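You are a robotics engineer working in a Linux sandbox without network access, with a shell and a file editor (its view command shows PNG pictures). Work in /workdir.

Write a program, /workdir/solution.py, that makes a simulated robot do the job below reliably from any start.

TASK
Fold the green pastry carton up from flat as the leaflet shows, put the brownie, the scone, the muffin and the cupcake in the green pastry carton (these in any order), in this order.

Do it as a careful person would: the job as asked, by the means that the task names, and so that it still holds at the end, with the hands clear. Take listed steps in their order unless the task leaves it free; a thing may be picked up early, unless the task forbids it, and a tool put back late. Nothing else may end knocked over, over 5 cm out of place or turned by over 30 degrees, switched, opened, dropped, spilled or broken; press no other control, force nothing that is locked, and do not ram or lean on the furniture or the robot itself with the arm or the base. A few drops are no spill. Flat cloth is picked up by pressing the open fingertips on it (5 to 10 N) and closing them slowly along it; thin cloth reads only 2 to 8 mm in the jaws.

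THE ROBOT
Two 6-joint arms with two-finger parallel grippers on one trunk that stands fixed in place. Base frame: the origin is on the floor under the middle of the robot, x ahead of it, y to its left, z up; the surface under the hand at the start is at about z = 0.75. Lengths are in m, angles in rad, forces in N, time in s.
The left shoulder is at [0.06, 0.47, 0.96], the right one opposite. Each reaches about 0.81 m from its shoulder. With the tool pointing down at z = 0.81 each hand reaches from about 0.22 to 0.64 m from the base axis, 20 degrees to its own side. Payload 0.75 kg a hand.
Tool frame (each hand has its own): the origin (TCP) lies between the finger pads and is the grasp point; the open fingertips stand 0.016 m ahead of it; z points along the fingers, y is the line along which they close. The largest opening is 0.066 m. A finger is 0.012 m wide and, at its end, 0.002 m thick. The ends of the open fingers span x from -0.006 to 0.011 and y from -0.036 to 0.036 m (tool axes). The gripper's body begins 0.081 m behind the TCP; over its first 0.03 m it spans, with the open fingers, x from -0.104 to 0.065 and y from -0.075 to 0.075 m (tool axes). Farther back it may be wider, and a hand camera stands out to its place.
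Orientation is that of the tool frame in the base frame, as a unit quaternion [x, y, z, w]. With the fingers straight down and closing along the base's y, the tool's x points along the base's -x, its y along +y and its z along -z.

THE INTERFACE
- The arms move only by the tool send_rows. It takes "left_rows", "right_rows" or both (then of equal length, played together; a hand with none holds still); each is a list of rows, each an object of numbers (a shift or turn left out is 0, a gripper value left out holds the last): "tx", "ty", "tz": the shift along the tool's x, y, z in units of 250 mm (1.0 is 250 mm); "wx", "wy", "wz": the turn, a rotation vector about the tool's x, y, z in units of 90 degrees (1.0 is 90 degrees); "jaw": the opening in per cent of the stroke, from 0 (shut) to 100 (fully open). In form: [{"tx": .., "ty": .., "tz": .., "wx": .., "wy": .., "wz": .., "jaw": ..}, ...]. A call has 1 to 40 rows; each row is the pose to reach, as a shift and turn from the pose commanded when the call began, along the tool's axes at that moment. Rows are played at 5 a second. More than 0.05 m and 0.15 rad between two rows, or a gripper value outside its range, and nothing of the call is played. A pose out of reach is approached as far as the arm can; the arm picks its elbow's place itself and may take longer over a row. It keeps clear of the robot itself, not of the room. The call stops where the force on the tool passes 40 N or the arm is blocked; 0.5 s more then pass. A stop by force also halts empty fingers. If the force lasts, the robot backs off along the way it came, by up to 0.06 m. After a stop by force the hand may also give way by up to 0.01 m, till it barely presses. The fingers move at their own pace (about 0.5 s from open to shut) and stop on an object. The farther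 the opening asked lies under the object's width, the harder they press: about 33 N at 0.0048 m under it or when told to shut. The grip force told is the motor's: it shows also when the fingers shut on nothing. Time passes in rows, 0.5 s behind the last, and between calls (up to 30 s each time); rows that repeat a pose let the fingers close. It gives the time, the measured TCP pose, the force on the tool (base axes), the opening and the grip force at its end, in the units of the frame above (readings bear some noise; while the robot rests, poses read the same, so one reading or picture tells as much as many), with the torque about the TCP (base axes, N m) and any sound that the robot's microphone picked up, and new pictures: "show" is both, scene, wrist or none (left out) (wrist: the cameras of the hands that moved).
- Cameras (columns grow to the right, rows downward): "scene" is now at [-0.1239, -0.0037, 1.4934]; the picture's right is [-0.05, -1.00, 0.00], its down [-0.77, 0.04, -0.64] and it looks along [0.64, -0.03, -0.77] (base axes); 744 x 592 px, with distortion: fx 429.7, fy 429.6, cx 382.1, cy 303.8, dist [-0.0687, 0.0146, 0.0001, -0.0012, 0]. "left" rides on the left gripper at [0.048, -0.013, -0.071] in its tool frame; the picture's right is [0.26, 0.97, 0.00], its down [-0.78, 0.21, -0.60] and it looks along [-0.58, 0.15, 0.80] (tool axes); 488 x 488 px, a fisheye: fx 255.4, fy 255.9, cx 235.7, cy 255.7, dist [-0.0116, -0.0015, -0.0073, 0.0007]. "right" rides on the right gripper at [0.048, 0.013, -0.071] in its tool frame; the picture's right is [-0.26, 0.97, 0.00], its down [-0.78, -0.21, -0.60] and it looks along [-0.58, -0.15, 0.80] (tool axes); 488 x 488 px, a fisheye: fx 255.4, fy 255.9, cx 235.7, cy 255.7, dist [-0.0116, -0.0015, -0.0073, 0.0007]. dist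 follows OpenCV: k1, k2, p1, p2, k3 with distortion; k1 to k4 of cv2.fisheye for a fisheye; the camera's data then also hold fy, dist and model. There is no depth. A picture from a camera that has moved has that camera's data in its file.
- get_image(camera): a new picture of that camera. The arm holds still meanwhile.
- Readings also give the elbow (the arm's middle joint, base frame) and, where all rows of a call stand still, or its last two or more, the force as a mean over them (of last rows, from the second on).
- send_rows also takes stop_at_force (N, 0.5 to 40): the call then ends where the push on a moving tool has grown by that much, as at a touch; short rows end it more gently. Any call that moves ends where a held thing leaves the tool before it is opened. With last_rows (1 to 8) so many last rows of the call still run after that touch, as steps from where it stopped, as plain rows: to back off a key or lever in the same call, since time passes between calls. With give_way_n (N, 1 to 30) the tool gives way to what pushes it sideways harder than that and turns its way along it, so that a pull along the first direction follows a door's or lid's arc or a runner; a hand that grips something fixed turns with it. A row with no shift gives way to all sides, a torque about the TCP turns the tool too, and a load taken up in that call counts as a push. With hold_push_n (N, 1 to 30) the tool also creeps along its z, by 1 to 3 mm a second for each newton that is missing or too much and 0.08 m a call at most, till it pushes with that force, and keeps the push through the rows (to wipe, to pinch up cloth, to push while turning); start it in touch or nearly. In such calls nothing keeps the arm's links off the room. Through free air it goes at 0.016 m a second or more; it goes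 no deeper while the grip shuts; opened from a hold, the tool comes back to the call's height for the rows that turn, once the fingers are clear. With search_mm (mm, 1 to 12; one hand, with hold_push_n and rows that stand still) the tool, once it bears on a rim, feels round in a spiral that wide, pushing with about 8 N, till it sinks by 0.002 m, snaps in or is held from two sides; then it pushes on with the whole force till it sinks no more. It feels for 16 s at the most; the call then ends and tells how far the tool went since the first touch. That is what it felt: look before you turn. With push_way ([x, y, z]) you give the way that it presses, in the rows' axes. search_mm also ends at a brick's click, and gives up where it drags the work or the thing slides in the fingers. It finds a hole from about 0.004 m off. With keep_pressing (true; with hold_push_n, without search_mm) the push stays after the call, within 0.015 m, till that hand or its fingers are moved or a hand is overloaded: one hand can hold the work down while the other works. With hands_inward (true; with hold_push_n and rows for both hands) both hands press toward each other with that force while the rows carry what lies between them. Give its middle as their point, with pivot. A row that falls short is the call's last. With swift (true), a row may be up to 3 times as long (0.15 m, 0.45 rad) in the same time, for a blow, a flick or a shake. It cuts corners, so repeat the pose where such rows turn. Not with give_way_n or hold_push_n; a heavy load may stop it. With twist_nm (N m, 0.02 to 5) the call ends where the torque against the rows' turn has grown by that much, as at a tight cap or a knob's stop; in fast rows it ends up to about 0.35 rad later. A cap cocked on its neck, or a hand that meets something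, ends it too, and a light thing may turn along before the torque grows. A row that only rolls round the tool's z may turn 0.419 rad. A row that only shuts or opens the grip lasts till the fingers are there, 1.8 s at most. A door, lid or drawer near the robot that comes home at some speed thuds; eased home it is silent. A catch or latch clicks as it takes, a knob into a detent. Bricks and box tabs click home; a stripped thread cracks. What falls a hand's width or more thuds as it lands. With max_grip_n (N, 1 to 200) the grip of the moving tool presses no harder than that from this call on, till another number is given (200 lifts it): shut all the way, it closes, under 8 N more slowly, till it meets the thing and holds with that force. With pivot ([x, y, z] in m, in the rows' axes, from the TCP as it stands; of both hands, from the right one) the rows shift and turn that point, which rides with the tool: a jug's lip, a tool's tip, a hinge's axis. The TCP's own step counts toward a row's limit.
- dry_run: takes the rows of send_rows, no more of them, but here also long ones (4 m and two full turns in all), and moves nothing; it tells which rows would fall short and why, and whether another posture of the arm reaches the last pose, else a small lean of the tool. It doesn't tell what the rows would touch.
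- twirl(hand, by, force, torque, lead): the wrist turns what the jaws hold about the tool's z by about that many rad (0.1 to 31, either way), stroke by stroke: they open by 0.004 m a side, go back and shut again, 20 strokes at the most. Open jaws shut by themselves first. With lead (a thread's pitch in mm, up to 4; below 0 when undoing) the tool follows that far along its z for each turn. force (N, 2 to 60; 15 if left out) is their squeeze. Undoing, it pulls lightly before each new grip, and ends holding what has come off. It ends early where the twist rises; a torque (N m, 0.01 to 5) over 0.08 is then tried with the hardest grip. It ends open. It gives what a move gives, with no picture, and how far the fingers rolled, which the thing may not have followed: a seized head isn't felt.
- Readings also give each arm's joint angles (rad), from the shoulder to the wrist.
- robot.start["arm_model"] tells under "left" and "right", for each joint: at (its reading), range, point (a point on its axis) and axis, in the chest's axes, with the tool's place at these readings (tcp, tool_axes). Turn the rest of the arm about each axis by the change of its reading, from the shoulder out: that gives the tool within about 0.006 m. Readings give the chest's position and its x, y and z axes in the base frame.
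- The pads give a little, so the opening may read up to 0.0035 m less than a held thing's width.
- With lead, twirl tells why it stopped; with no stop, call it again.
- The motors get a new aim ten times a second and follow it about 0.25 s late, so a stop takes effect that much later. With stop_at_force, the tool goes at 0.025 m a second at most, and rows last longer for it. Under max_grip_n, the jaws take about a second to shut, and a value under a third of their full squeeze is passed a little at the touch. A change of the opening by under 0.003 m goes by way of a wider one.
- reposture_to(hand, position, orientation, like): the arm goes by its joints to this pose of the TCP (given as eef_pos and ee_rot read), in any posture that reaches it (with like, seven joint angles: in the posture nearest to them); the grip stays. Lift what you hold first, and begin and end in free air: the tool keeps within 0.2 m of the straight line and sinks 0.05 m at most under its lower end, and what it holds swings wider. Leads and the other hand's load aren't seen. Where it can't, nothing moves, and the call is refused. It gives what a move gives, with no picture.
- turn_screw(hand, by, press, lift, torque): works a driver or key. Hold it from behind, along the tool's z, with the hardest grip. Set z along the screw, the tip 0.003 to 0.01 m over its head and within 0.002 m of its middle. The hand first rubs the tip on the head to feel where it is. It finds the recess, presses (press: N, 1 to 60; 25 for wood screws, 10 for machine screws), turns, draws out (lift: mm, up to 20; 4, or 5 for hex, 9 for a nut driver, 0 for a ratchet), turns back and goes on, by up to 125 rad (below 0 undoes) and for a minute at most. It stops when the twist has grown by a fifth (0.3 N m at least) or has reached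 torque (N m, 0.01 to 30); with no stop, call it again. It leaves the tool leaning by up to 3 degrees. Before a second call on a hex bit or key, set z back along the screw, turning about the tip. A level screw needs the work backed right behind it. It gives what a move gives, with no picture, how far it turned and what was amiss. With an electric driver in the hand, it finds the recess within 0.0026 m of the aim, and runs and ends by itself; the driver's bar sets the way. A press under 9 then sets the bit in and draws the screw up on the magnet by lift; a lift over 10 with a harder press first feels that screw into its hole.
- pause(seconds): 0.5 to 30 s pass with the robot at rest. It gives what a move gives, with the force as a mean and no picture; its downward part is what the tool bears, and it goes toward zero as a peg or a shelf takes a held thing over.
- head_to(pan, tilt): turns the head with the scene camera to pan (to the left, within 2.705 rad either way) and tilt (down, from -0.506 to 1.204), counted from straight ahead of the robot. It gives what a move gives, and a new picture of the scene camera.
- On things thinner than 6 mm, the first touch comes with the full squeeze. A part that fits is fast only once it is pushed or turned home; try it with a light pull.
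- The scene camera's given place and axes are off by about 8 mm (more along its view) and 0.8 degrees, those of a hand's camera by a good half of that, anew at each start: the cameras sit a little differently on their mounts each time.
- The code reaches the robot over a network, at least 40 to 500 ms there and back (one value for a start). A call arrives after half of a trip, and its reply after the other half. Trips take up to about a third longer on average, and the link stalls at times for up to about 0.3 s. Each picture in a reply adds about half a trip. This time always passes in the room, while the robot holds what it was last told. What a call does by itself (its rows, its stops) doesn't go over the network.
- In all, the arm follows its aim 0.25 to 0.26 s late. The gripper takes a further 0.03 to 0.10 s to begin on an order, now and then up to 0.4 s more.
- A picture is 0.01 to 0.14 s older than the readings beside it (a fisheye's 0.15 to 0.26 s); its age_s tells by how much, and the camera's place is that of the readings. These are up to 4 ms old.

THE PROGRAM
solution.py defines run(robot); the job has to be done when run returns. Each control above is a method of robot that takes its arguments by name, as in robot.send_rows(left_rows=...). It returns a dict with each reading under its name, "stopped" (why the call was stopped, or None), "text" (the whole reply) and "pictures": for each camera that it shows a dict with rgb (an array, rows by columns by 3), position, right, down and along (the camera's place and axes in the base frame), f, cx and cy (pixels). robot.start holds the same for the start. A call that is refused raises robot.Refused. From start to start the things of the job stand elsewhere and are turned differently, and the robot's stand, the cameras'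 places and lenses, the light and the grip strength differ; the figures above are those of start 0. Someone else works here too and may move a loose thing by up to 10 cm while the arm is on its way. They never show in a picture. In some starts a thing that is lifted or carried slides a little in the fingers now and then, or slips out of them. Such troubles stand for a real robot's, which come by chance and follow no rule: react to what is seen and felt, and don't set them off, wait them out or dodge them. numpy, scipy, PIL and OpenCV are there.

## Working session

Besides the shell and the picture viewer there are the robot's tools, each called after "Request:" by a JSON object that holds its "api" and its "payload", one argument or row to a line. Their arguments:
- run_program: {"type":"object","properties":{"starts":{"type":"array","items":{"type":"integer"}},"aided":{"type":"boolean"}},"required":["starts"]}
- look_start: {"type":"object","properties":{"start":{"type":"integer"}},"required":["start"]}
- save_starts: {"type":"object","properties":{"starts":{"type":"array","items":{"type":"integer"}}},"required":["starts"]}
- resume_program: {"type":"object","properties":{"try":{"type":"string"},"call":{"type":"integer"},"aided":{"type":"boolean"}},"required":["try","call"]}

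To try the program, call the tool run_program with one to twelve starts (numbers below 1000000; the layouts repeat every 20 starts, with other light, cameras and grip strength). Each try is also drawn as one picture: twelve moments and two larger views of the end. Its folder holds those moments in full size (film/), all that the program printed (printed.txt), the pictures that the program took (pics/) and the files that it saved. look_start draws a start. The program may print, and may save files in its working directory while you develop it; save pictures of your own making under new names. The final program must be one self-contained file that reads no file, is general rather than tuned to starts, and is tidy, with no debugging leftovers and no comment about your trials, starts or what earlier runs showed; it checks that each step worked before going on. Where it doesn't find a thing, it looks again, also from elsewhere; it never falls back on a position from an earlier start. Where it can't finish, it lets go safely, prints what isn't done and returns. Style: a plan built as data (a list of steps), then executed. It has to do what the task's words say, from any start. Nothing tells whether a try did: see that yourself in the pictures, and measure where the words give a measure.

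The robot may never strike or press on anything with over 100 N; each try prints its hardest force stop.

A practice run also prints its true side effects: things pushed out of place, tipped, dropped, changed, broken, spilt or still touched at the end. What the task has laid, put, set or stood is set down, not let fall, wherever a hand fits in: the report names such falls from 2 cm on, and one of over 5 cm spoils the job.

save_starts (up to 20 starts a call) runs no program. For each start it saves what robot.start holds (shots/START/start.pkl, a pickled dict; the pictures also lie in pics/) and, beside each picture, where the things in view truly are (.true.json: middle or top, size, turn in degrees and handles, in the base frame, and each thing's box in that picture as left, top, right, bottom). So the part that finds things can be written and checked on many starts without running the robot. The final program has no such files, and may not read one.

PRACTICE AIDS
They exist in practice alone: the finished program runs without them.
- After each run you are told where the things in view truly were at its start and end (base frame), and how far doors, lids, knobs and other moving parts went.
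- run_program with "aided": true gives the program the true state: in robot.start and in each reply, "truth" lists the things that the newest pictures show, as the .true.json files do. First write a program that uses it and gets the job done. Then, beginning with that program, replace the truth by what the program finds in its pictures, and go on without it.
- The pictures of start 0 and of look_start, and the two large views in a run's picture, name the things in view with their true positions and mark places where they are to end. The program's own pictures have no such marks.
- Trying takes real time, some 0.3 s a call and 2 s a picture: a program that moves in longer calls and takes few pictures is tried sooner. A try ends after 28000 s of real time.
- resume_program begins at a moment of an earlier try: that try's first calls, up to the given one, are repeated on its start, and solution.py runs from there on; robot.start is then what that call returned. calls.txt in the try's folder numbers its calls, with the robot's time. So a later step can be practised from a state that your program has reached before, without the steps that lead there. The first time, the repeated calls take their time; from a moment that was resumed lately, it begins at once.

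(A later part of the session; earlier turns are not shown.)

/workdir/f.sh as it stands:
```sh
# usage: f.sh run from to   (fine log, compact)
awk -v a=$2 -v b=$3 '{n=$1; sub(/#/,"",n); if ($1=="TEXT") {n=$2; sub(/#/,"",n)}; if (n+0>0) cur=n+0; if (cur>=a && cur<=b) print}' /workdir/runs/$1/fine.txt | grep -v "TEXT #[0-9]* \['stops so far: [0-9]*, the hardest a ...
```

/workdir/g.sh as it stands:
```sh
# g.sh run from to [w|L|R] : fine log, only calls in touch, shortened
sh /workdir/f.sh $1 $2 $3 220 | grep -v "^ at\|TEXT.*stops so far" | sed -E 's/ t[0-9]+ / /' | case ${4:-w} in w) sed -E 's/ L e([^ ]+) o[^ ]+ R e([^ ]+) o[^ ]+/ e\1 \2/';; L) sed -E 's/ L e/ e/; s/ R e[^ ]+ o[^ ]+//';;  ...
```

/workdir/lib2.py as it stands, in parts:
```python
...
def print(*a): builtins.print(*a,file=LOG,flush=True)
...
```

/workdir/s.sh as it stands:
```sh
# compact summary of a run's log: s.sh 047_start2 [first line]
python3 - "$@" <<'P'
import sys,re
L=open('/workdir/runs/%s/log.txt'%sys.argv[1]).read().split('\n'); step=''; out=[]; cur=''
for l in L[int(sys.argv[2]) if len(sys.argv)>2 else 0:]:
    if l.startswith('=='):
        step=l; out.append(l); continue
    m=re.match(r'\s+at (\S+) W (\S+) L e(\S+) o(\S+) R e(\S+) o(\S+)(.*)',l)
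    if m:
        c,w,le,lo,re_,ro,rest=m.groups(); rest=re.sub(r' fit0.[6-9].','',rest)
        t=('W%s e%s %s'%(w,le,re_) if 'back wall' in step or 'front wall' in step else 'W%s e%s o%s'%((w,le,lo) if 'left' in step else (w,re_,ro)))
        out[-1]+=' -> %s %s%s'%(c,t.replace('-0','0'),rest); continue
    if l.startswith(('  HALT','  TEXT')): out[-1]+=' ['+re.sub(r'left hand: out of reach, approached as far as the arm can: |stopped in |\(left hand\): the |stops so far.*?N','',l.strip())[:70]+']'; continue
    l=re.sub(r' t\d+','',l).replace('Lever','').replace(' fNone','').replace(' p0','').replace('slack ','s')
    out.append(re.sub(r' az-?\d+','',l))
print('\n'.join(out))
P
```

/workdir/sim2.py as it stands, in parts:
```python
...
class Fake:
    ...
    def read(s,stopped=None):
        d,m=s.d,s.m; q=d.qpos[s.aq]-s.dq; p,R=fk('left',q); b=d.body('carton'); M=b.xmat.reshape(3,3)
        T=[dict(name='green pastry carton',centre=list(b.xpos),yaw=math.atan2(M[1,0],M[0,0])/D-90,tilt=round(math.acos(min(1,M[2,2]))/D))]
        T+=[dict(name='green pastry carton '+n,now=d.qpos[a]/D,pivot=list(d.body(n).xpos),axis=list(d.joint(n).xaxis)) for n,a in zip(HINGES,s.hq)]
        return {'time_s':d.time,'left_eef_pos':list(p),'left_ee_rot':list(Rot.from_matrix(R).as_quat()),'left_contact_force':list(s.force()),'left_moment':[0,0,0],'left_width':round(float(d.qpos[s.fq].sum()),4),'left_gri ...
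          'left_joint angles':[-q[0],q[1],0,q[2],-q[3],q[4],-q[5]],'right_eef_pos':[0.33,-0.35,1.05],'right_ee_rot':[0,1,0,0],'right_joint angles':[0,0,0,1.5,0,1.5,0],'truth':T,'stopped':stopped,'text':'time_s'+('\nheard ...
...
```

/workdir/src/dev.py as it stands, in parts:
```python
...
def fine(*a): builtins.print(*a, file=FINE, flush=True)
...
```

```bash
cd /workdir; sh g.sh 064_start33 14 18 w | cut -c1-130; sh g.sh 064_start33 33 37 w | cut -c1-130; sh g.sh 064_start33 260 304 R | cut -c1-130
```

```text
 #14 n13 [40.1 20.4 112.6] [40.3 -45.6 112.6] w66.0 g0 F-5,3,2 W 0/0 e0/? 0/0 c0,0,0
 #14 Drag(309,218,0 ) slack 69
 #15 n14 [-0.5 -30.5 89] [-0.1 29.5 88.8] w60.0 g0 F6,-6,-2 W 0/0 e0/0 0/0 c-1,0,-0
 #16 n7 [-1.6 -31.7 10.2] [-1.4 28.3 10.1] w60.0 g0 F-0,-2,4 W 0/0 e0/0 0/0 c-1,0,-0
 #17 n18 [-8.9 -26.7 86] [9.8 30.3 86.2] w60.0 g0 F-1,0,-6 W 0/0 e0/0 0/0 c-1,1,-0
 #18 n15 [41.4 21.8 111.8] [41.9 -44.2 111.4] w66.0 g0 F-7,5,-0 W 0/0 e0/? 0/0 c-2,0,16
 #18 Drag(308,219,0 ) slack 69
 #33 n16 [37.8 19.4 112.3] [38.1 -46.6 112.3] w66.0 g0 F-7,5,-0 W 0/0 e16/? 0/0 c1,-2,2
 #33 Drag(297,218,0 ) slack 69
 #34 n14 [0.8 -29.8 87.7] [1.1 30.2 87.5] w60.0 g0 F6,-6,-2 W 0/0 e16/0 0/0 c-0,0,-0
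 #35 n7 [1 -32.2 9] [1 27.8 9] w60.0 g0 F1,-1,4 W 0/0 e16/0 0/0 c-0,0,-0
 #36 n18 [-24.8 -24.3 86.8] [-3.4 31.7 86.8] w60.0 g0 F-1,1,-5 W 0/0 e16/0 0/0 c-2,2,-0
 #37 n15 [40.8 22.6 112.1] [41.3 -43.4 111.7] w66.0 g0 F-5,3,0 W 0/0 e16/? 0/0 c9,2,17
 #37 Drag(295,220,0 ) slack 67
 #260 n11 [18.9 -83.1 112.8] [-44.9 -83.1 113.1] w63.8 g0 F-1,3,-3 W 69/84 e71/78 o-0/0/18 c1,7,-1
 #260 Lever(0,-148 az-90 gap21 a15 r26 f80 p0) slack 46
 #261 n7 [-1 -190.4 90.4] [-1.1 -126.6 88.9] w63.8 g0 F-8,10,0 W 69/84 e71/78 o-0/0/18 c-1,-1,-0
 #262 n4 [0.1 -192.4 51.5] [0.2 -128.6 49.9] w63.8 g0 F1,-1,4 W 69/84 e71/78 o-0/0/18 c-1,-1,-0
 #263 n14 [-1.3 -186.8 2.9] [-1.6 -128.1 1.1] w58.8 g5 F3,-3,18 W 69/84 e71/78 o-0/1/19 c-1,-1,0
 #264 n3 [-1.8 -182 15.6] [-0.9 -128.3 1.8] w55.4 g5 F2,-7,15 W 69/84 e71/90 o-0/4/35 c-1,-1,0
 #265 n3 [-4.3 -174.3 22.5] [-1.4 -128.7 1.5] w50.3 g4 F3,-9,14 W 69/87 e71/100 o-0/2/56 c-1,-0,0
 #266 n13 [1 -188.9 87.8] [0.7 -125.3 81.4] w63.9 g0 F-0,1,-6 W 69/84 e71/78 o-0/1/25 c-2,3,1
 #267 n9 [19.8 -82.9 111.3] [-44.1 -82.8 111.6] w63.9 g0 F7,-10,-2 W 69/84 e71/78 o-0/1/25 c-2,3,1
 #267 Lever(0,-148 az-90 gap21 a28 r26 f80 p0) slack 51
 #268 n7 [-0.5 -191.1 89.3] [-1 -127.3 86.9] w63.9 g0 F-7,10,0 W 69/84 e71/78 o-0/1/25 c-1,-1,0
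 #269 n4 [0.4 -192.5 51.7] [0.8 -128.6 49.4] w63.9 g0 F1,-1,4 W 69/84 e71/78 o-0/1/25 c-1,-1,0
 #270 n14 [0.1 -184.8 4.3] [-0.4 -128.6 1.7] w56.3 g3 F2,-5,16 W 69/84 e71/78 o-0/0/26 c-1,-1,0
 #271 n3 [-2.3 -179.1 15.4] [-0.9 -129.7 1.7] w51.3 g3 F1,-8,12 W 69/84 e71/90 o-0/2/46 c-1,-1,0
 TEXT #272 ['stopped in row 2 (left hand): the held thing left the tool; the commanded pose is now the measured one']
 #272 n3 [-3.4 -173.1 15.9] [-2 -128.9 2.7] w46.1 g0 F-6,8,2 W 69/84 e71/78 o1/4/33 c-0,11,-0
 HALT stopped in row 2 (left hand): the held thing left the tool; 
 #273 n4 [-4.4 -195 25.8] [-2.4 -132 7.5] w65.6 g0 F-2,2,-2 W 69/84 e71/78 o0/1/25 c-0,12,-0
 #274 n2 [-4.6 -195 41.1] [-2.7 -132.1 22.7] w65.6 g0 F2,-1,-6 W 69/84 e71/78 o0/1/25 c-0,12,-0
 #275 n3 [-4.2 -194.2 105.8] [-2.6 -131.1 87.7] w65.6 g0 F1,0,-5 W 69/84 e71/78 o0/1/25 c-0,12,-0
 #276 n9 [19.1 -85.2 111.3] [-46.5 -85.5 111.6] w65.6 g0 F5,-6,-3 W 69/84 e71/78 o0/1/25 c-0,12,-0
 #276 Lever(0,-148 az-90 gap21 a29 r26 f80 p0) slack 51
 #277 n7 [0.5 -193.5 90.2] [-0.1 -127.9 87.7] w65.6 g0 F-7,10,0 W 69/84 e71/78 o0/1/25 c-1,-1,-0
 #278 n4 [-1.9 -193.2 52.3] [-1.4 -127.6 50] w65.6 g0 F2,-2,3 W 69/84 e71/78 o0/1/25 c-1,-1,-0
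 #279 n14 [-1.3 -185.4 3.3] [-1.6 -129.6 0.8] w55.9 g6 F-5,4,17 W 69/84 e71/78 o-0/0/27 c-0,-2,0
 #280 n3 [-3.3 -179.2 15.2] [-1.9 -130.7 1.8] w50.3 g3 F4,-10,14 W 69/84 e71/89 o-0/1/48 c-0,-1,0
 TEXT #281 ['stopped in row 2 (left hand): the held thing left the tool; the commanded pose is now the measured one']
 #281 n3 [-3.3 -173.5 16.9] [-2.2 -128.9 3.5] w46.6 g0 F-6,7,3 W 69/84 e71/78 o2/4/32 c-2,9,0
 HALT stopped in row 2 (left hand): the held thing left the tool; 
 #282 n4 [-3 -191.8 25.2] [-1 -128.5 6.9] w66.0 g0 F-1,2,-4 W 70/84 e70/78 o-0/1/25 c-1,14,1
 #283 n2 [-3.8 -191 39.9] [-2 -127.5 21.8] w66.0 g0 F0,1,-5 W 70/84 e70/78 o-0/1/25 c-1,14,1
 #284 n3 [-3 -190.9 105.7] [-0.9 -127.6 87.4] w66.0 g0 F1,0,-6 W 70/84 e70/78 o-0/1/25 c-1,14,1
 #285 n9 [20.2 -84.6 109.9] [-45.8 -84 109.9] w66.0 g0 F8,-8,-2 W 70/84 e70/78 o-0/1/25 c-1,14,1
 #285 Lever(0,-148 az-90 gap21 a29 r26 f80 p0) slack 49
 #286 n7 [-0.2 -192.2 89.1] [-0.4 -126.3 87] w66.0 g0 F-8,9,1 W 70/84 e70/78 o-0/1/25 c-1,-1,0
 #287 n4 [-0.5 -193.5 52.3] [-0.1 -127.6 49.7] w66.0 g0 F0,-2,4 W 70/84 e70/78 o-0/1/25 c-1,-1,0
 #288 n14 [-0.1 -184.8 3.9] [-0.6 -126.8 1.7] w58.1 g5 F1,-2,19 W 70/84 e70/80 o-0/0/26 c-1,-1,0
 #289 n3 [-3 -178.5 13.9] [-1.7 -127.4 0.2] w52.9 g7 F2,-8,16 W 70/84 e70/91 o-0/2/47 c-1,-1,0
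 TEXT #290 ['stopped in row 3 (left hand): the held thing left the tool; the commanded pose is now the measured one']
 #290 n4 [-3.4 -173.3 14.9] [-2.1 -128.9 2.7] w46.1 g0 F-6,8,3 W 70/84 e70/78 o0/1/26 c1,13,-0
 HALT stopped in row 3 (left hand): the held thing left the tool; 
 #291 n4 [-2.2 -189.7 24.4] [-0.9 -126 7] w66.0 g0 F-2,1,-5 W 70/84 e70/78 o-0/1/26 c1,15,-0
 #292 n2 [-2.8 -189.6 40.4] [-1 -126 22.9] w66.0 g0 F1,-2,-6 W 70/84 e70/78 o-0/1/26 c1,15,-0
 #293 n3 [-3.4 -188.8 104.9] [-2.1 -125.1 87.6] w66.0 g0 F0,0,-6 W 70/84 e70/78 o-0/1/26 c1,15,-0
 #294 n9 [20.9 -81.6 111.1] [-45.1 -82 111] w66.0 g0 F7,-8,-3 W 70/84 e70/78 o-0/1/26 c1,15,-0
 #294 Lever(0,-148 az-90 gap27 a30 r18 fNone p0) slack 59
 #295 n7 [-0.3 -185.7 89.5] [-1 -119.7 87.3] w66.0 g0 F-7,8,0 W 70/84 e70/78 o-0/1/26 c-1,-1,0
 #296 n4 [-0 -187.5 51.4] [0.5 -121.6 48.8] w66.0 g0 F2,-2,4 W 70/84 e70/78 o-0/1/26 c-1,-1,0
 #297 n10 [-0.2 -187.2 3.7] [-0.2 -121.2 1] w66.0 g0 F2,-0,21 W 70/84 e70/86 o-0/1/26 c-1,-1,0
 #298 n12 [-2.1 -162.2 1.1] [-2.1 -128.7 0.5] w33.5 g9 F5,-11,10 W 70/84 e69/77 o-0/-0/29 c-2,19,0
 #299 n4 [-2 -160.4 2.1] [-2.1 -126.9 1.3] w33.5 g7 F5,-12,11 W 70/84 e69/77 o-0/-0/30 c-2,22,-0
 #300 n7 [-3.7 -157.3 7.2] [-2.8 -124.6 1.3] w33.2 g12 F4,-12,14 W 70/84 e69/77 o-0/-0/39 c2,24,-2
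 #301 n2 [-3.9 -156.3 7.8] [-2.8 -124 1.1] w33.0 g11 F4,-11,15 W 71/84 e70/77 o-0/-0/40 c2,25,-2
 #302 n2 [-4.1 -154 9.6] [-2.9 -122.9 2.1] w32.0 g11 F1,-9,18 W 71/84 e71/77 o-0/0/43 c4,25,-3
 #303 n12 [-2.5 -168 91.1] [-2.7 -118.7 79] w50.7 g0 F-0,1,-5 W 72/84 e73/77 o-0/-1/22 c7,28,-3
 #304 n9 [18.5 -84.3 111.3] [-47.1 -83.9 111.3] w65.6 g0 F8,-6,-3 W 72/84 e73/77 o-0/-1/22 c7,28,-3
 #304 Lever(0,-148 az-90 gap21 a24 r26 f80 p0) slack 55
```

```bash
cd /workdir; sh s.sh 064_start38 | cut -c1-150 | sed -n 1,75p; sh s.sh 064_start29 | cut -c1-150 | sed -n 1,95p
```

```text
== find the flat carton #0 t0 real 0
 #13 calibrate left [-0.   0.5 -0.5  7.3  0.1 -1.3] [-5.6  8.8  4.7] at [453.1 214.   -6.5]
  shares 74 78 70 62 63 62 72 63 66 77
  cal [-0.   0.5 -0.5  7.3  0.1 -1.3] [-5.6  8.8  4.7] carton 453.1 214.0 -6.5 true 439.7 194.2 -8.1 room 555 480 -12 13
== raise the back wall #15 t34 real 48 -> 453,213,-7 W-2/0 e1/0 2/0
 #16 Drag(437,213,0 ) s81 -> 442,213,-5 W1/-1 e1/0 2/0
 #20 (77,98 gap5 a1 r40 p-14) s11 -> 446,211,-0 W0/0 e15/0 1/-1
 #27 Drag(402,211,0 ) s83 -> 402,213,1 W1/-1 e16/0 1/0
 #31 (61,121 gap21 a8 r35 p14) s34 -> 400,213,0 W15/-1 e17/0 1/-1
 #39 (61,0 gap21 a15 r37) s34 -> 399,214,-0 W35/-1 e15/0 0/-1
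 #47 (61,0 gap27 a35 r34 f135) s33 -> 393,214,1 W59/-2 e14/0 0/0
 #56 (61,0 gap41 a59 r34 f157) s36 -> 386,214,1 W74/-2 e-1/0 0/-1
 #65 (61,0 gap45 a74 r34 f162) s36 -> 378,214,1 W81/-1 e-3/0 -8/-1
 #73 (61,0 gap45 a81 r34 f164) s36 -> 372,214,2 W85/-1 e-5/0 -10/-1
== raise the front wall #82 t206 real 296 -> 371,213,2 W83/-5 e-2/1 -10/1 OFF1,2 W-1=1
 #83 Carry(407,213,0 1) s96 -> 405,212,-1 W83/0 e-5/1 -10/1
 #88 (-77,98 gap5 a1 r40) s30 [HALT row 2 force on the tool passed i] -> 412,216,3 W83/-1 e-4/17 -10/1
 #98 (-61,120 gap21 a9 r35) s3 -> 413,215,4 W83/19 e-3/17 -10/1 OFF1,2
 #106 (-61,0 gap22 a19 r37) s10 -> 414,215,4 W82/34 e-2/17 -10/1 OFF1,2
 #114 (-61,0 gap27 a34 r34 f135) s16 -> 423,214,3 W82/63 e-4/10 -10/1 OFF1,2
 #122 (-61,0 gap43 a63 r34 f161) s40 -> 430,216,4 W81/80 e-3/-7 -10/-12
 #131 (-61,0 gap45 a80 r34 f164) s33 -> 437,216,5 W81/84 e-3/-6 -10/-10
 #139 (-61,0 gap45 a84 r34 f165) s26 -> 444,217,5 W81/86 e-4/-14 -10/-15
== fold in the left back ear #147 t362 real 511 -> 444,218,5 W82/85 e-5/-14 o3/-1/0
 #148 EarSweep s13 -> 448,217,6 W70/86 e79/-14 o2/-2/0
== fold in the left front ear #154 t384 real 548
 #154 EarSweep s41 -> 447,212,5 W70/76 e79/77 o1/-1/0
== fold in the right back ear #160 t405 real 574 -> 449,211,6 W67/75 e-8/-13 o2/-1/0
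 #161 Carry(417,211,0 -1) s103 -> 418,210,0 W67/85 e-8/-13 o2/-2/-1
 #166 EarSweep s29 -> 422,214,-0 W65/85 e76/-13 o3/-2/0
== fold in the right front ear #172 t444 real 624
 #172 EarSweep s24 [HALT row 12 held thing left the tool;] -> 424,224,-6 W66/77 e76/74 o2/-2/0 OFF-1,3
== crease the right inner wall #180 t463 real 649
 #180 (0,-148 gap21 a-2 r36) s33 [HALT the edge slips from the finger] -> 426,234,-7 W70/77 e73/63 o2/0/1
 #190 (0,-148 gap21 a1 r36) s43 -> 435,239,-9 W72/77 e72/63 o1/2/15
 #197 (0,-148 gap21 a17 r26 f80) s49 -> 440,245,-10 W72/77 e71/63 o0/2/20
 #204 (0,-148 gap21 a22 r26 f80) s55 -> 440,250,-9 W71/77 e70/63 o0/0/38
 #212 (0,-148 gap27 a38 r18) s59 -> 448,264,-11 W71/77 e69/67 o0/44/39
== raise the right end wall #221 t570 real 838
 #221 (0,-101 gap10 a-0 r46) s22 -> 450,264,-12 W71/77 e76/73 o24/43/37
 #229 (0,-101 gap20 a24 r42 f118) s18 -> 451,270,-12 W65/71 e76/73 o61/20/42 E-1-1=81
== crease the left inner wall #237 t613 real 919 -> 448,270,-12 W69/68 e77/75 o1/-1/0 OFF3,1 E-1-1=81
 #238 Carry(448,210,0 -1) s86 -> 449,212,0 W70/86 e78/75 o1/-1/0
 #243 (0,148 gap21 a-1 r36) s29 [HALT row 3 held thing left the tool;] -> 450,209,-0 W73/86 e80/76 o1/-1/0
 #251 (0,148 gap21 a0 r36) s32 [HALT row 2 force on the tool passed i] -> 453,200,-1 W75/86 e80/76 o1/2/19
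 #261 (0,148 gap21 a21 r26 f80) s41 [HALT row 2 held thing left the tool;] -> 459,186,1 W78/85 e80/76 o0/1/24
 #271 (0,148 gap21 a25 r26 f80) s56 [HALT row 2 held thing left the tool;] -> 460,176,1 W78/86 e80/76 o0/0/26
 #280 (0,148 gap21 a27 r26 f80) s66 [HALT row 1 held thing left the tool;] -> 462,170,1 W78/86 e80/77 o0/1/27
 #289 (0,148 gap21 a29 r26 f80) s72 [HALT row 3 held thing left the tool;] -> 461,162,1 W78/86 e80/76 o0/1/26
 #297 (0,148 gap21 a27 r26 f80) s72 [HALT row 3 held thing left the tool;] -> 462,153,1 W78/86 e80/76 o0/1/26
 #305 (0,148 gap21 a27 r26 f80) s70 [HALT row 3 held thing left the tool;] -> 462,147,1 W78/86 e80/76 o0/-1/28
 #313 (0,148 gap21 a28 r26 f80) s68 [HALT row 1 held thing left the tool;] -> 464,142,1 W79/85 e80/77 o0/0/30
 #322 (0,148 gap21 a30 r26 f80) s66 [HALT row 3 held thing left the tool;] -> 465,136,1 W79/86 e80/76 o0/1/30
 #330 (0,148 gap27 a30 r18) s73 [HALT row 1 held thing left the tool;] -> 476,121,5 W83/84 e80/73 o2/47/43
== raise the left end wall #343 t838 real 1227
 #343 (0,101 gap10 a2 r46 p-14) s23 -> 478,112,5 W83/82 e80/76 o23/49/35
 #351 (0,101 gap20 a23 r42 f118 p-14) s17 -> 479,106,5 W71/68 e79/76 o58/39/36
== stand the back wall upright #359 t881 real 1295
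 #359 Carry(427,130,0 -1) s69 -> 430,132,1 W71/86 e80/76 79/75 OFF0,2
 #364 (61,0 gap22 a71 r6 f91) s26 -> 428,133,0 W84/85 e80/76 79/75 E-1-1=85
 #371 (61,0 gap22 a84 r6 f99) s33 -> 426,132,0 W84/85 e80/76 79/75 E-1-1=85
== stand the front wall upright #378 t925 real 1367
== roll the left end over and lock it #378 t925 real 1367
 #378 RollOver s97 [TEXT #397 ['heard: click, click']] -> 430,130,-0 W85/85 e84/84 o88/88/90 OFF0,2 E-1-1=85
== roll the right end over and lock it #399 t959 real 1427 -> 430,130,0 W84/85 e86/86 o57/19/41
 #400 Carry(402,166,0 -1) s94 -> 403,165,-0 W84/90 e86/87 o57/20/41 OFF0,2
 #405 RollOver s29 [TEXT #424 ['heard: click, click']] -> 409,168,-0 W85/88 e90/87 o88/88/90 OFF-0,2
== slide the carton up to the platter #426 t1013 real 1515
 #428 find_pastries [] carton 409,168,-0 cupcake [  66. -234.] true [  73. -233.] foot4 tilt0; muffin [ -26. -232.] true [ -17. -234.] foot4 tilt0; sc
 #429 Carry(365,102,0 -1) s87 -> 369,103,1 W85/88 e84/87 o88/88/82 OFF-1,3
== put the cupcake in the carton #434 t1039 real 1553
 #435 find_close left 8.9 cupcake [ 111. -168.] true [ 110. -170.] foot4 tilt0
 #440 take  left yaw-49 lean30 w33.5 g4.4
 #441 find_carton_past 1.9 w33.5 g5.1
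 #449 set_down True yaw0 at [29. 42.]
== find the flat carton #0 t0 real 0
 #13 calibrate left [ 0.   0.5 -0.4  2.5 -0.1  0.6] [-1.7  2.7  9.3] at [338.5 155.5 -20.6]
  shares 73 85 78 61 75 68 70 58 82 72
  cal [ 0.   0.5 -0.4  2.5 -0.1  0.6] [-1.7  2.7  9.3] carton 338.5 155.5 -20.6 true 332.2 151.8 -21.3 room 453 357 -131 7
== raise the back wall #13 t33 real 44 -> 338,155,-20 W-1/1 e-1/0 1/-3
 #14 Drag(350,151,0 ) s85 -> 358,148,-18 W1/2 e-2/2 1/-1
 #18 Drag(350,152,0 ) s67 -> 345,152,-16 W-1/2 e-1/3 2/-1
 #22 Drag(349,152,0 ) s81 -> 355,150,-15 W1/1 e-2/2 1/-1
 #26 (77,-98 gap5 a1 r40 p14) s17 -> 360,154,-18 W1/2 e-1/2 19/-1
 #33 Drag(308,138,0 ) s65 -> 306,138,-12 W1/2 e1/2 19/-1
 #37 Drag(306,134,0 ) s64 -> 311,133,-11 W2/2 e1/1 19/-2
 #41 Drag(311,133,0 ) s69 -> 312,132,-11 W1/2 e1/1 19/-2
 #45 (61,-120 gap21 a10 r35) s0 -> 311,133,-10 W12/2 e1/1 27/-2 O+1=0
 #53 (61,0 gap21 a12 r37) s17 -> 303,136,-10 W12/1 e2/1 29/-2 O+1=1
 #62 Drag(307,136,0 ) s62 -> 308,134,-9 W13/2 e1/1 28/-3
 #66 Drag(308,134,0 ) s68 -> 309,133,-9 W13/1 e1/1 27/-1
 #70 (61,-119 gap21 a22 r35) s2 -> 306,131,-7 W24/1 e1/1 33/-1
 #78 (61,0 gap24 a24 r37) s14 -> 304,132,-7 W45/2 e1/1 35/-1
 #86 Carry(320,132,0 1) s39 -> 267,137,-8 W40/2 e1/1 34/-1 -> 268,137,-8 W40/2 e1/1 35/-1
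 #92 Drag(316,137,0 ) s28 -> 322,132,-5 W39/1 e1/1 36/0
 #96 (61,0 gap29 a39 r34 f138) s16 -> 311,134,-6 W59/1 e-1/1 29/0
 #104 Carry(327,134,0 1) s40 -> 321,131,0 W59/1 e-1/1 30/-1
 #109 (61,0 gap40 a59 r34 f157) s16 -> 310,132,0 W75/6 e-1/1 10/-1 OFF-4,1 W+1=70 W-1=0
 #118 Carry(334,132,0 1) s53 -> 332,128,-0 W69/0 e-1/1 11/-1
 #123 (61,0 gap45 a69 r34 f162) s22 -> 327,128,-0 W83/1 e-16/1 -4/-1
 #132 (61,0 gap45 a83 r34 f165) s16 -> 322,127,-0 W86/2 e-19/1 -9/-1
== raise the front wall #141 t406 real 539 -> 321,127,-0 W85/-1 e-20/1 -9/1
 #142 (-77,98 gap5 a1 r40) s7 [TEXT #147 ["left hand out of reach, approached as far as the arm can: ] [HALT out of reach, approached as far as the ar
 #151 Carry(356,121,0 1) s50 -> 354,121,0 W85/-1 e-18/14 -9/1
 #156 (-77,98 gap5 a14 r40) s31 -> 359,122,3 W85/0 e-17/26 -9/1
 #164 (-61,119 gap21 a13 r35) s20 -> 358,122,3 W85/20 e-19/26 -9/1
 #172 (-61,0 gap22 a20 r37) s25 -> 359,123,3 W85/32 e-19/26 -9/1
 #180 (-61,0 gap26 a32 r34 f133) s22 -> 366,121,1 W85/59 e-20/22 -9/-1
 #189 Carry(342,121,0 -1) s34 -> 349,119,-0 W85/59 e-20/22 -9/-1 O+1=0
 #194 (-61,0 gap40 a59 r34 f157) s19 -> 355,120,-1 W84/76 e-20/-4 -9/-8
 #203 (-61,0 gap45 a76 r34 f162) s7 -> 364,121,-0 W84/83 e-20/-5 -9/-13
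 #211 Carry(336,121,0 -1) s39 -> 336,122,0 W84/83 e-17/-5 -9/-13
 #216 (-61,0 gap45 a83 r34 f165) s25 -> 340,122,1 W84/86 e-19/-18 -9/-20
== fold in the left back ear #224 t617 real 864 -> 341,122,0 W84/86 e-21/-19 o3/-3/-1
 #225 EarSweep s5 -> 343,117,1 W71/86 e79/-19 o2/-2/0
== fold in the left front ear #231 t640 real 909
 #231 EarSweep s8 -> 342,110,-0 W71/76 e79/78 o1/-1/0
== fold in the right back ear #237 t661 real 937 -> 341,110,-0 W68/76 e-6/-15 o2/-1/0
 #238 EarSweep s5 [HALT row 12 held thing left the tool;] -> 344,119,6 W70/76 e73/-16 o2/-1/0
== fold in the right front ear #246 t687 real 970
 #246 EarSweep s19 -> 344,120,5 W70/76 e73/77 o2/-1/-1
== crease the right inner wall #252 t708 real 994
 #252 Carry(316,132,0 1) s15 -> 317,130,0 W87/76 e73/77 o2/-1/0
 #257 (0,-148 gap21 a-2 r36) s27 [HALT row 3 held thing left the tool;] -> 315,137,0 W86/80 e74/75 o1/-2/0
 #265 (0,-148 gap21 a0 r36) s31 [HALT row 3 held thing left the tool;] -> 316,140,0 W86/83 e74/77 o2/-3/-1
 #273 (0,-148 gap21 a-3 r36) s32 [HALT row 20 held thing left the tool;] -> 317,141,0 W86/83 e73/77 o2/-1/0
 #280 (0,-148 gap21 a-1 r36) s31 [HALT row 3 held thing left the tool;] -> 323,147,-2 W86/86 e73/77 o2/0/7
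 #289 (0,-148 gap21 a7 r36) s38 [HALT row 3 held thing left the tool;] -> 330,164,-5 W86/86 e73/77 o1/1/18
 #299 (0,-148 gap21 a20 r26 f80) s50 [HALT row 3 held thing left the tool;] -> 331,167,-5 W86/86 e73/77 o-1/0/35
 #308 (0,-148 gap27 a35 r18) s54 -> 338,172,-5 W86/85 e73/76 o2/46/39
== raise the right end wall #316 t867 real 1210
 #316 (0,-101 gap10 a2 r46) s26 -> 338,172,-5 W84/83 e73/77 o25/51/39
 #324 (0,-101 gap20 a25 r42 f118) s24 -> 339,176,-6 W67/71 e81/77 o58/41/40
== crease the left inner wall #333 t914 real 1279 -> 340,175,-6 W71/68 e77/76 o2/-1/-1
 #334 Carry(340,87,0 1) s19 -> 345,86,-0 W86/68 e78/76 o1/-1/0
 #339 (0,148 gap21 a-1 r36) s33 [HALT row 3 held thing left the tool;] -> 356,73,3 W86/69 e79/73 o1/1/18
 #348 (0,148 gap21 a19 r26 f80) s45 [HALT row 2 held thing left the tool;] -> 362,56,5 W86/70 e79/72 o0/2/24
 #358 (0,148 gap21 a26 r26 f80) s62 [HALT row 3 held thing left the tool;] -> 364,46,5 W86/69 e79/73 o0/0/26
 #367 (0,148 gap21 a26 r26 f80) s70 [HALT row 2 held thing left the tool;] -> 367,34,5 W86/69 e79/73 o0/0/25
 #376 (0,148 gap21 a25 r26 f80) s65 [HALT row 2 held thing left the tool;] -> 369,24,5 W86/69 e79/72 o0/0/25
 #385 (0,148 gap21 a26 r26 f80) s61 [HALT row 3 held thing left the tool;] -> 372,8,6 W86/69 e79/72 o0/-1/27
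 #394 (0,148 gap21 a27 r26 f80) s53 [HALT row 1 held thing left the tool;] -> 375,2,6 W86/69 e80/72 o0/1/27
 #403 (0,148 gap21 a28 r26 f80) s50 [HALT row 3 held thing left the tool;] -> 377,-2,6 W86/69 e80/73 o-1/2/30
 #412 (0,148 gap21 a31 r26 f80) s47 -> 377,-4,6 W86/69 e80/73 o-1/2/39
 #419 (0,148 gap27 a41 r18) s60 -> 376,-7,6 W86/69 e80/77 o2/48/44
== raise the left end wall #427 t1132 real 1625
 #427 Carry(348,41,0 -1) s45 -> 354,40,0 W85/86 e80/77 o2/48/44
 #432 (0,101 gap10 a2 r46 p-14) s29 -> 354,31,1 W85/85 e79/77 o24/51/40
 #440 (0,101 gap20 a24 r42 f118 p-14) s22 -> 352,26,1 W71/69 e80/81 o58/46/45 fit0.57 C+1=78
== stand the back wall upright #449 t1190 real 1726
 #449 (61,0 gap22 a71 r6 f91) s2 -> 352,26,1 W86/69 e80/84 83/80
== stand the front wall upright #456 t1206 real 1753
 #456 (-61,0 gap22 a69 r6 f91) s29 -> 356,28,1 W86/86 e80/84 84/80
== roll the left end over and lock it #463 t1223 real 1781
 #463 RollOver s90 [TEXT #475 ['heard: click, click']] -> 357,27,1 W86/86 e84/84 o88/88/90
== roll the right end over and lock it #477 t1250 real 1827 -> 355,28,1 W86/85 e84/81 o55/39/36 OFF2,0
 #478 Carry(319,108,0 1) s16 -> 317,104,0 W89/86 e84/81 o54/39/37 OFF2,1
 #483 RollOver s27 [TEXT #495 ['heard: click, click']] -> 322,105,1 W88/86 e84/84 o88/91/86
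== slide the carton up to the platter #497 t1298 real 1912
 #499 find_pastries [] carton 322,105,1 cupcake [  66. -305.] true [  67. -308.] foot4 tilt0; muffin [ -24. -290.] true [ -22. -293.] foot4 tilt0; sco
 #500 Carry(300,-17,0 1) s50 -> 297,-17,-0 W89/85 e83/87 o88/92/87
== put the cupcake in the carton #505 t1325 real 1952
 #516 calibrate right [-0.   0.5 -0.1  0.6 -2.8  1.7] [ 6.1  1.4 -6.2] at [294.9 -17.7  -0.3]
 #517 find_close right 5.2 cupcake [ 100. -187.] true [ 100. -183.] foot4 tilt0
 #522 take  right yaw50 lean0 w35.0 g4.0
 #523 find_carton_past 0.5 w35.0 g4.5
 #531 set_down True yaw-0 at [-24. -42.]
 #531 find_close right 2.9 cupcake [-22. -44.] true [-24. -42.] foot2 tilt0
  shares 60 76 79 94 75 67 90 96 80 69 75
== put the muffin in the carton #531 t1391 real 2041
```

```bash
cd /workdir; sed -n '270,273p' runs/064_start33/calls.txt | cut -c1-900; grep -c . runs/064_start33/calls.txt; ls runs | wc -l; ls; cat notes* NOTES* 2>/dev/null | head -50
```

```text
270 720.8 s send_rows
271 722.6 s send_rows
272 723.6 s send_rows
273 725.0 s send_rows
387
83
b.sh
build.sh
cal44.pkl
ed.py
f.sh
fake.py
fit12.pkl
g.sh
geo.py
kin.py
l.sh
lib.py
lib1.py
lib2.py
lib3.py
lib4.py
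lib5.py
lib6.py
lib6_latch.py
log.txt
mod.py
mont.py
old
pics
res.sh
runs
s.sh
shots
sim.py
sim2.py
solution.py
src
start0
t1.py
t10.py
t11.py
t2.py
t20.py
t21.py
t22.py
t3.py
t4.py
t5.py
t6.py
t7.py
t8.py
t9.py
trk_data.py
trk_rep.py
trk_show.py
trk_test.py
v
vis0.py
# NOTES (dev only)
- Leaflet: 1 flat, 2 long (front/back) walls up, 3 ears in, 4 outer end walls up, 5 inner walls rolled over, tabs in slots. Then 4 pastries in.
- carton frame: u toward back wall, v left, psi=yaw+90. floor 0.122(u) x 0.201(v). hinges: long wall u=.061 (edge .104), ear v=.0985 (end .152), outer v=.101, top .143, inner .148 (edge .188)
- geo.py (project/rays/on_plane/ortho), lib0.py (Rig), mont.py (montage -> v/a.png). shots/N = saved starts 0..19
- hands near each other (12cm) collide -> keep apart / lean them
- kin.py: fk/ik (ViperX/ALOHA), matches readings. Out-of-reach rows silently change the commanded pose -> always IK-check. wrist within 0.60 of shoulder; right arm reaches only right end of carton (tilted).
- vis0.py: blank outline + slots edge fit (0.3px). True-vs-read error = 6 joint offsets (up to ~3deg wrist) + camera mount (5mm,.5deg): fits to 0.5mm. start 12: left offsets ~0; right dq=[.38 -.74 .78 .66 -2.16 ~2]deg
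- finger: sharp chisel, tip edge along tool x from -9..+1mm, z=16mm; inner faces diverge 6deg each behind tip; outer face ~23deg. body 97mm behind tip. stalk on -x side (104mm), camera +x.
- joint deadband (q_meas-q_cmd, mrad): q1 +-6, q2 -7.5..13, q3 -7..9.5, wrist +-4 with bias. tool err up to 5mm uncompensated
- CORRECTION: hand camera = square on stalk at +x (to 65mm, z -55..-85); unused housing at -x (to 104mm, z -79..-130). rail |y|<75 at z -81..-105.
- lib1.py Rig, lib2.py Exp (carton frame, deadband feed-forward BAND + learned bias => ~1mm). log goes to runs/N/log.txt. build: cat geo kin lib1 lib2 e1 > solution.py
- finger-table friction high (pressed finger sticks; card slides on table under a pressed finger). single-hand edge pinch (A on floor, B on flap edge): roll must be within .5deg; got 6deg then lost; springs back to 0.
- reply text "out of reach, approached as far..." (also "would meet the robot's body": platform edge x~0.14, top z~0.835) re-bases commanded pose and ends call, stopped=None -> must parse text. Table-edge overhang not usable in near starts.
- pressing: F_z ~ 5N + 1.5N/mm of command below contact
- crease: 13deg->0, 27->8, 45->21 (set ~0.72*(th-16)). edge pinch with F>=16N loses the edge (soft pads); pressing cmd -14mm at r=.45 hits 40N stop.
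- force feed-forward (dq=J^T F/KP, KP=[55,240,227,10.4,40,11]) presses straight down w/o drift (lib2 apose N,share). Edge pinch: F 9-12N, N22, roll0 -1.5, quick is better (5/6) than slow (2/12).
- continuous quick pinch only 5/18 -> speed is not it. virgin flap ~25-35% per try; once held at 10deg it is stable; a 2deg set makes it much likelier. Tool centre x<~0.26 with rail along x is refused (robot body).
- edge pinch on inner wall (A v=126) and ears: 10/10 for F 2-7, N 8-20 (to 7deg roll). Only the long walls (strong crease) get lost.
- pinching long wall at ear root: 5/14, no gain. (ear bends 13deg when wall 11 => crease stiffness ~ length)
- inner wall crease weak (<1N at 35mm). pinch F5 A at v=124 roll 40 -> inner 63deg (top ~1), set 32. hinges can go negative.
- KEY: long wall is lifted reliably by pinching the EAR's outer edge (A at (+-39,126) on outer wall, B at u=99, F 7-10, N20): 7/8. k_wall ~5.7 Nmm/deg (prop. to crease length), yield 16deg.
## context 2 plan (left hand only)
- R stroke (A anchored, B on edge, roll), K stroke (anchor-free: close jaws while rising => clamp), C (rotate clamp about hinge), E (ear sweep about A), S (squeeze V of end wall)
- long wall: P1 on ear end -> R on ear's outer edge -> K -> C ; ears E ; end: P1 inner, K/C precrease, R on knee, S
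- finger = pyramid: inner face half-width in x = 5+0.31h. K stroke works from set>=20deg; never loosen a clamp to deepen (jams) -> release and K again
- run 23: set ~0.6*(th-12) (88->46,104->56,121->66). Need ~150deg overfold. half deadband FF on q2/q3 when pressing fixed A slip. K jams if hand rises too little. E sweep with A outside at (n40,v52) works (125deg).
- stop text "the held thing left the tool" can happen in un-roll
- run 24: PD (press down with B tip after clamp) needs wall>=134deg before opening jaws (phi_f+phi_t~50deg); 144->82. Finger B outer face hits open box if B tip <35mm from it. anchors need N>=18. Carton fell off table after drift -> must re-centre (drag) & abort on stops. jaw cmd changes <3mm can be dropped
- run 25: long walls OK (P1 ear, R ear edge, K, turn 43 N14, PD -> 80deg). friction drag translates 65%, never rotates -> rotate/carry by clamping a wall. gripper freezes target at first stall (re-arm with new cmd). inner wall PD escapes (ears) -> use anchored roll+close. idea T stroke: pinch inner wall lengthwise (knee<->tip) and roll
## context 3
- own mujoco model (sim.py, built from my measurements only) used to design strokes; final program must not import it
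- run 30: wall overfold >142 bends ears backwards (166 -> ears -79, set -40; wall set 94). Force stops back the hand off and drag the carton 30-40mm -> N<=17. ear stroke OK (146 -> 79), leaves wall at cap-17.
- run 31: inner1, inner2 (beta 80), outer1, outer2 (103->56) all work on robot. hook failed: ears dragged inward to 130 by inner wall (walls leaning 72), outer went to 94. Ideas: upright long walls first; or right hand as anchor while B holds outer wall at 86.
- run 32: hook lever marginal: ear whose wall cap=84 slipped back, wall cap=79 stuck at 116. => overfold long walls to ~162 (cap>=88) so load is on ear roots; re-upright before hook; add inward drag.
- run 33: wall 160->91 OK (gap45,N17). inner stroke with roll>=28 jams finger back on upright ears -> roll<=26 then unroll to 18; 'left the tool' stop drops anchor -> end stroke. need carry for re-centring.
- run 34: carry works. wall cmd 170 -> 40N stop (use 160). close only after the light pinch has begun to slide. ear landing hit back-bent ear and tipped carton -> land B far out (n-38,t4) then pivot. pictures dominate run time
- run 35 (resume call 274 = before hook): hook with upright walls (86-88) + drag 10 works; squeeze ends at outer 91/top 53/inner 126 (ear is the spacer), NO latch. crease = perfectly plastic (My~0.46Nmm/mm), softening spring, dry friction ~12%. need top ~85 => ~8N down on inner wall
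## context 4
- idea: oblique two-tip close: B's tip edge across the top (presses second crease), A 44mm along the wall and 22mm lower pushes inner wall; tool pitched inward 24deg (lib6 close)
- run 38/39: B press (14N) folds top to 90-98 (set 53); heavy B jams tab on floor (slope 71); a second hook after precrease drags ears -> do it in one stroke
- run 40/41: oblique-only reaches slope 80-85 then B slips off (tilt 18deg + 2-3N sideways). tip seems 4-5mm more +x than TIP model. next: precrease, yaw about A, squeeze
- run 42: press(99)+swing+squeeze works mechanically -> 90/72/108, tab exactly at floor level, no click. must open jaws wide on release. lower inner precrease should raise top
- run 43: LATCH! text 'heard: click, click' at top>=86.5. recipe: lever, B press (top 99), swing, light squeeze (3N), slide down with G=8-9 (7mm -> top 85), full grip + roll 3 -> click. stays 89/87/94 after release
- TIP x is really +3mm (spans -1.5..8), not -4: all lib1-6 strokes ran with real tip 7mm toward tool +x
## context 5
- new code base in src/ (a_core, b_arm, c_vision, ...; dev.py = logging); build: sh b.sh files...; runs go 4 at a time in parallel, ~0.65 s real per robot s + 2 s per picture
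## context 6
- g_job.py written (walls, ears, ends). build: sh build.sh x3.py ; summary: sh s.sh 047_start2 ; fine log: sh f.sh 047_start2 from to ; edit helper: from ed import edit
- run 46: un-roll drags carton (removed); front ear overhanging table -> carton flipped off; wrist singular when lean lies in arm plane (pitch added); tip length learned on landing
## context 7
```

```bash
cd /workdir; cat > t23.py <<'E'
import re,glob,sys
for p in sorted(glob.glob('/workdir/runs/06[1-9]*/fine.txt')):
    L=open(p).read().split('\n'); 
    for i,l in enumerate(L):
        m=re.search(r'Lever\(0,(-?148) az\S+ gap21 a(\d+) r26',l)
        if not m: continue
        sv=int(m.group(1))>0; out=[]; halt=False
        for k in L[i+3:i+14]:
            if 'HALT' in k: continue
            if 'TEXT' in k: halt=re.search(r'row (\d+)',k); continue
            mm=re.search(r'n(\d+) t\d+ \[(.*?)\] \[(.*?)\] w(\S+) g(\S+) F\S+ W \S+ L e\S+ o(\S+) R e\S+ o(\S+) ?(\S*)',k)
            if not mm: break
            z=sorted([float(mm.group(2).split()[2]),float(mm.group(3).split()[2])])
            if z[0]>30: break
            a=(mm.group(6) if sv else mm.group(7)).split('/')
            out.append('%sw%.0f g%s z%.0f %s'%('STOP%s/%s '%(halt.group(1),mm.group(1)) if halt else '',float(mm.group(4)),mm.group(5),z[1],'+'.join(a[1:])))
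            if halt: break
        print(p[14:25],'a'+m.group(2),' | '.join(out))
E
python3 t23.py
```

```text
062_start22 a18 w60 g6 z4 3+15 | w56 g6 z16 7+32 | w54 g4 z24 12+41
062_start22 a19 w60 g6 z3 3+17 | w55 g6 z17 8+35 | STOP3/3 w45 g0 z21 12+57
062_start22 a32 w51 g7 z4 5+35 | w41 g0 z13 15+56 | w41 g0 z18 16+62
062_start22 a12 w59 g6 z2 1+13 | w56 g5 z15 4+30 | w54 g4 z24 4+48
062_start22 a20 w56 g3 z3 1+21 | w53 g4 z16 4+38 | w50 g4 z22 3+54
062_start22 a29 STOP14/14 w55 g0 z4 0+25
062_start22 a30 w58 g7 z4 0+25 | STOP3/3 w46 g0 z13 10+54
062_start22 a32 w57 g6 z4 0+27 | w49 g4 z15 4+53 | STOP3/3 w47 g0 z19 5+48
062_start22 a33 w55 g2 z4 0+30 | w43 g0 z13 9+59 | w38 g0 z18 11+73
062_start23 a23 w58 g4 z4 4+17 | w55 g4 z15 8+34 | w51 g2 z23 12+47
062_start23 a26 w58 g6 z3 3+21 | w55 g4 z16 9+37 | STOP3/3 w46 g0 z22 12+61
062_start23 a16 w61 g5 z4 3+18 | w57 g5 z16 6+37 | w52 g3 z23 5+57 | STOP1/13 w52 g0 z24 3+25
062_start23 a29 w57 g4 z4 2+26 | STOP3/3 w45 g0 z14 11+55
062_start23 a31 w58 g6 z3 0+29 | STOP3/3 w48 g0 z14 10+53
062_start23 a32 w57 g6 z4 0+30 | STOP3/3 w47 g0 z15 10+54
062_start23 a32 w56 g7 z3 1+29 | STOP3/3 w45 g0 z14 10+54
062_start23 a33 w57 g5 z4 2+29 | STOP3/3 w46 g0 z14 10+55
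062_start30 a17 w60 g4 z3 1+17 | w57 g5 z17 5+34 | w53 g4 z24 7+50
062_start30 a26 w58 g7 z4 1+24 | w47 g0 z14 10+51 | w42 g0 z20 12+66 | w38 g0 z18 9+75
062_start30 a13 w59 g6 z2 1+13 | w57 g6 z16 6+28 | w54 g3 z24 8+43
062_start30 a18 w58 g6 z4 1+18 | w55 g4 z16 6+34 | w52 g5 z23 4+52
062_start30 a23 w55 g7 z4 1+23 | w51 g6 z16 3+44 | STOP3/3 w42 g0 z19 11+64
062_start34 a23 w58 g6 z4 2+21 | STOP3/3 w48 g1 z13 11+47
062_start34 a28 w58 g5 z4 1+25 | w50 g6 z14 7+49 | STOP2/3 w49 g1 z18 9+42
062_start34 a28 w58 g11 z5 1+26 | w50 g6 z14 5+50 | STOP2/3 w46 g0 z19 10+43
062_start34 a29 w58 g6 z3 2+25 | w46 g0 z13 11+52 | STOP1/3 w46 g0 z18 10+43
062_start34 a31 w56 g4 z4 3+30 | w43 g1 z12 12+58 | STOP1/3 w48 g0 z16 11+51
062_start34 a33 w50 g4 z3 6+38 | STOP3/3 w40 g0 z11 13+58
062_start34 a13 w59 g5 z3 1+16 | w57 g4 z16 3+36 | w51 g4 z23 0+56
062_start34 a18 w60 g6 z4 0+20 | w56 g6 z16 1+42 | w52 g4 z24 1+57
062_start34 a30 w55 g3 z3 1+32 | w44 g0 z13 11+56 | STOP1/3 w44 g0 z14 11+57
062_start34 a32 w48 g3 z4 5+41 | w35 g0 z11 13+67 | w32 g0 z10 11+73
063_start21 a20 w59 g6 z4 4+18 | w55 g2 z17 8+35 | w51 g5 z23 9+50 | STOP3/3 w48 g0 z23 8+35
063_start21 a28 w56 g6 z4 3+26 | w44 g0 z12 13+52 | w40 g0 z19 17+64
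063_start21 a21 w58 g7 z4 1+22 | w54 g6 z16 3+43 | STOP3/3 w43 g0 z20 9+66
063_start27 a26 w56 g4 z4 1+25 | w49 g4 z14 8+49 | STOP3/3 w47 g0 z20 10+50
063_start27 a29 w59 g7 z4 1+27 | STOP3/3 w49 g0 z15 10+52
063_start27 a32 w55 g5 z3 3+26 | w43 g0 z13 11+56 | w38 g0 z18 14+69
064_start29 a20 w60 g6 z4 2+19 | w56 g6 z16 7+35 | STOP3/3 w48 g2 z22 10+58
064_start29 a19 w58 g5 z4 1+19 | w54 g4 z16 1+41 | w51 g4 z23 3+53 | STOP2/3 w47 g0 z22 1+26
064_start29 a26 w57 g7 z4 0+25 | w54 g5 z16 3+44 | STOP3/4 w47 g0 z15 4+36
064_start29 a26 w57 g7 z4 0+25 | w53 g5 z16 4+44 | STOP2/4 w47 g0 z15 4+34
064_start29 a25 w56 g5 z4 0+25 | w52 g4 z16 1+46 | STOP2/3 w46 g0 z15 5+34
064_start29 a26 w57 g7 z3 0+25 | w53 g4 z17 4+44 | STOP3/4 w50 g0 z17 2+28
064_start29 a27 w57 g6 z4 0+25 | w47 g1 z14 8+52 | STOP1/3 w47 g0 z15 10+52
064_start29 a28 w56 g4 z3 1+25 | w47 g1 z14 8+53 | STOP3/3 w47 g0 z18 9+56
064_start29 a31 w57 g6 z4 0+29 | w45 g1 z13 9+57 | w38 g0 z18 12+73
064_start33 a15 w59 g5 z3 1+19 | w55 g5 z16 4+35 | w50 g4 z22 2+56
064_start33 a28 w56 g3 z4 0+26 | w51 g3 z15 2+46 | STOP2/3 w46 g0 z16 4+33
064_start33 a29 w56 g6 z3 0+27 | w50 g3 z15 1+48 | STOP2/3 w47 g0 z17 4+32
064_start33 a29 w58 g5 z4 0+26 | w53 g7 z14 2+47 | STOP3/4 w46 g0 z15 1+26
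064_start33 a24 w56 g7 z4 -0+23 | w51 g5 z15 2+40 | STOP3/3 w47 g0 z16 1+26
064_start33 a30 w56 g6 z4 -0+27 | w51 g4 z15 3+45 | STOP3/3 w46 g0 z16 1+26
064_start33 a29 w58 g7 z3 0+24 | w54 g6 z15 2+44 | STOP3/4 w50 g0 z15 3+34
064_start33 a29 w59 g3 z3 1+25 | w52 g7 z15 1+46 | STOP2/3 w49 g0 z15 0+23
064_start33 a26 w58 g13 z3 0+23 | w55 g5 z16 3+41 | STOP2/4 w49 g0 z15 2+27
064_start33 a32 w55 g7 z4 0+27 | w50 g6 z14 2+47 | STOP2/3 w45 g1 z15 4+34
064_start38 a17 w59 g6 z4 1+18 | w55 g7 z15 4+35 | w50 g4 z21 2+51
064_start38 a22 w58 g6 z4 1+22 | w54 g4 z15 4+41 | w43 g0 z18 12+62 | w39 g0 z17 11+70
064_start38 a21 w57 g7 z4 0+21 | w54 g4 z16 5+38 | w51 g4 z22 5+52 | STOP2/3 w44 g0 z21 6+39
064_start38 a25 w58 g6 z4 1+24 | w54 g6 z16 3+43 | STOP2/4 w44 g2 z15 2+41
064_start38 a27 w55 g5 z5 1+24 | w45 g0 z13 8+52 | STOP1/3 w45 g0 z14 9+51
064_start38 a29 w56 g4 z4 0+26 | STOP3/3 w50 g2 z10 3+37
064_start38 a27 w56 g4 z4 0+26 | STOP3/3 w50 g2 z9 3+37
064_start38 a27 w57 g6 z4 0+26 | STOP3/3 w46 g0 z14 9+52
064_start38 a28 w57 g6 z4 0+27 | w47 g0 z14 9+53 | STOP1/3 w46 g0 z15 10+53
064_start38 a30 w55 g4 z4 0+28 | STOP3/3 w45 g0 z14 9+53
```

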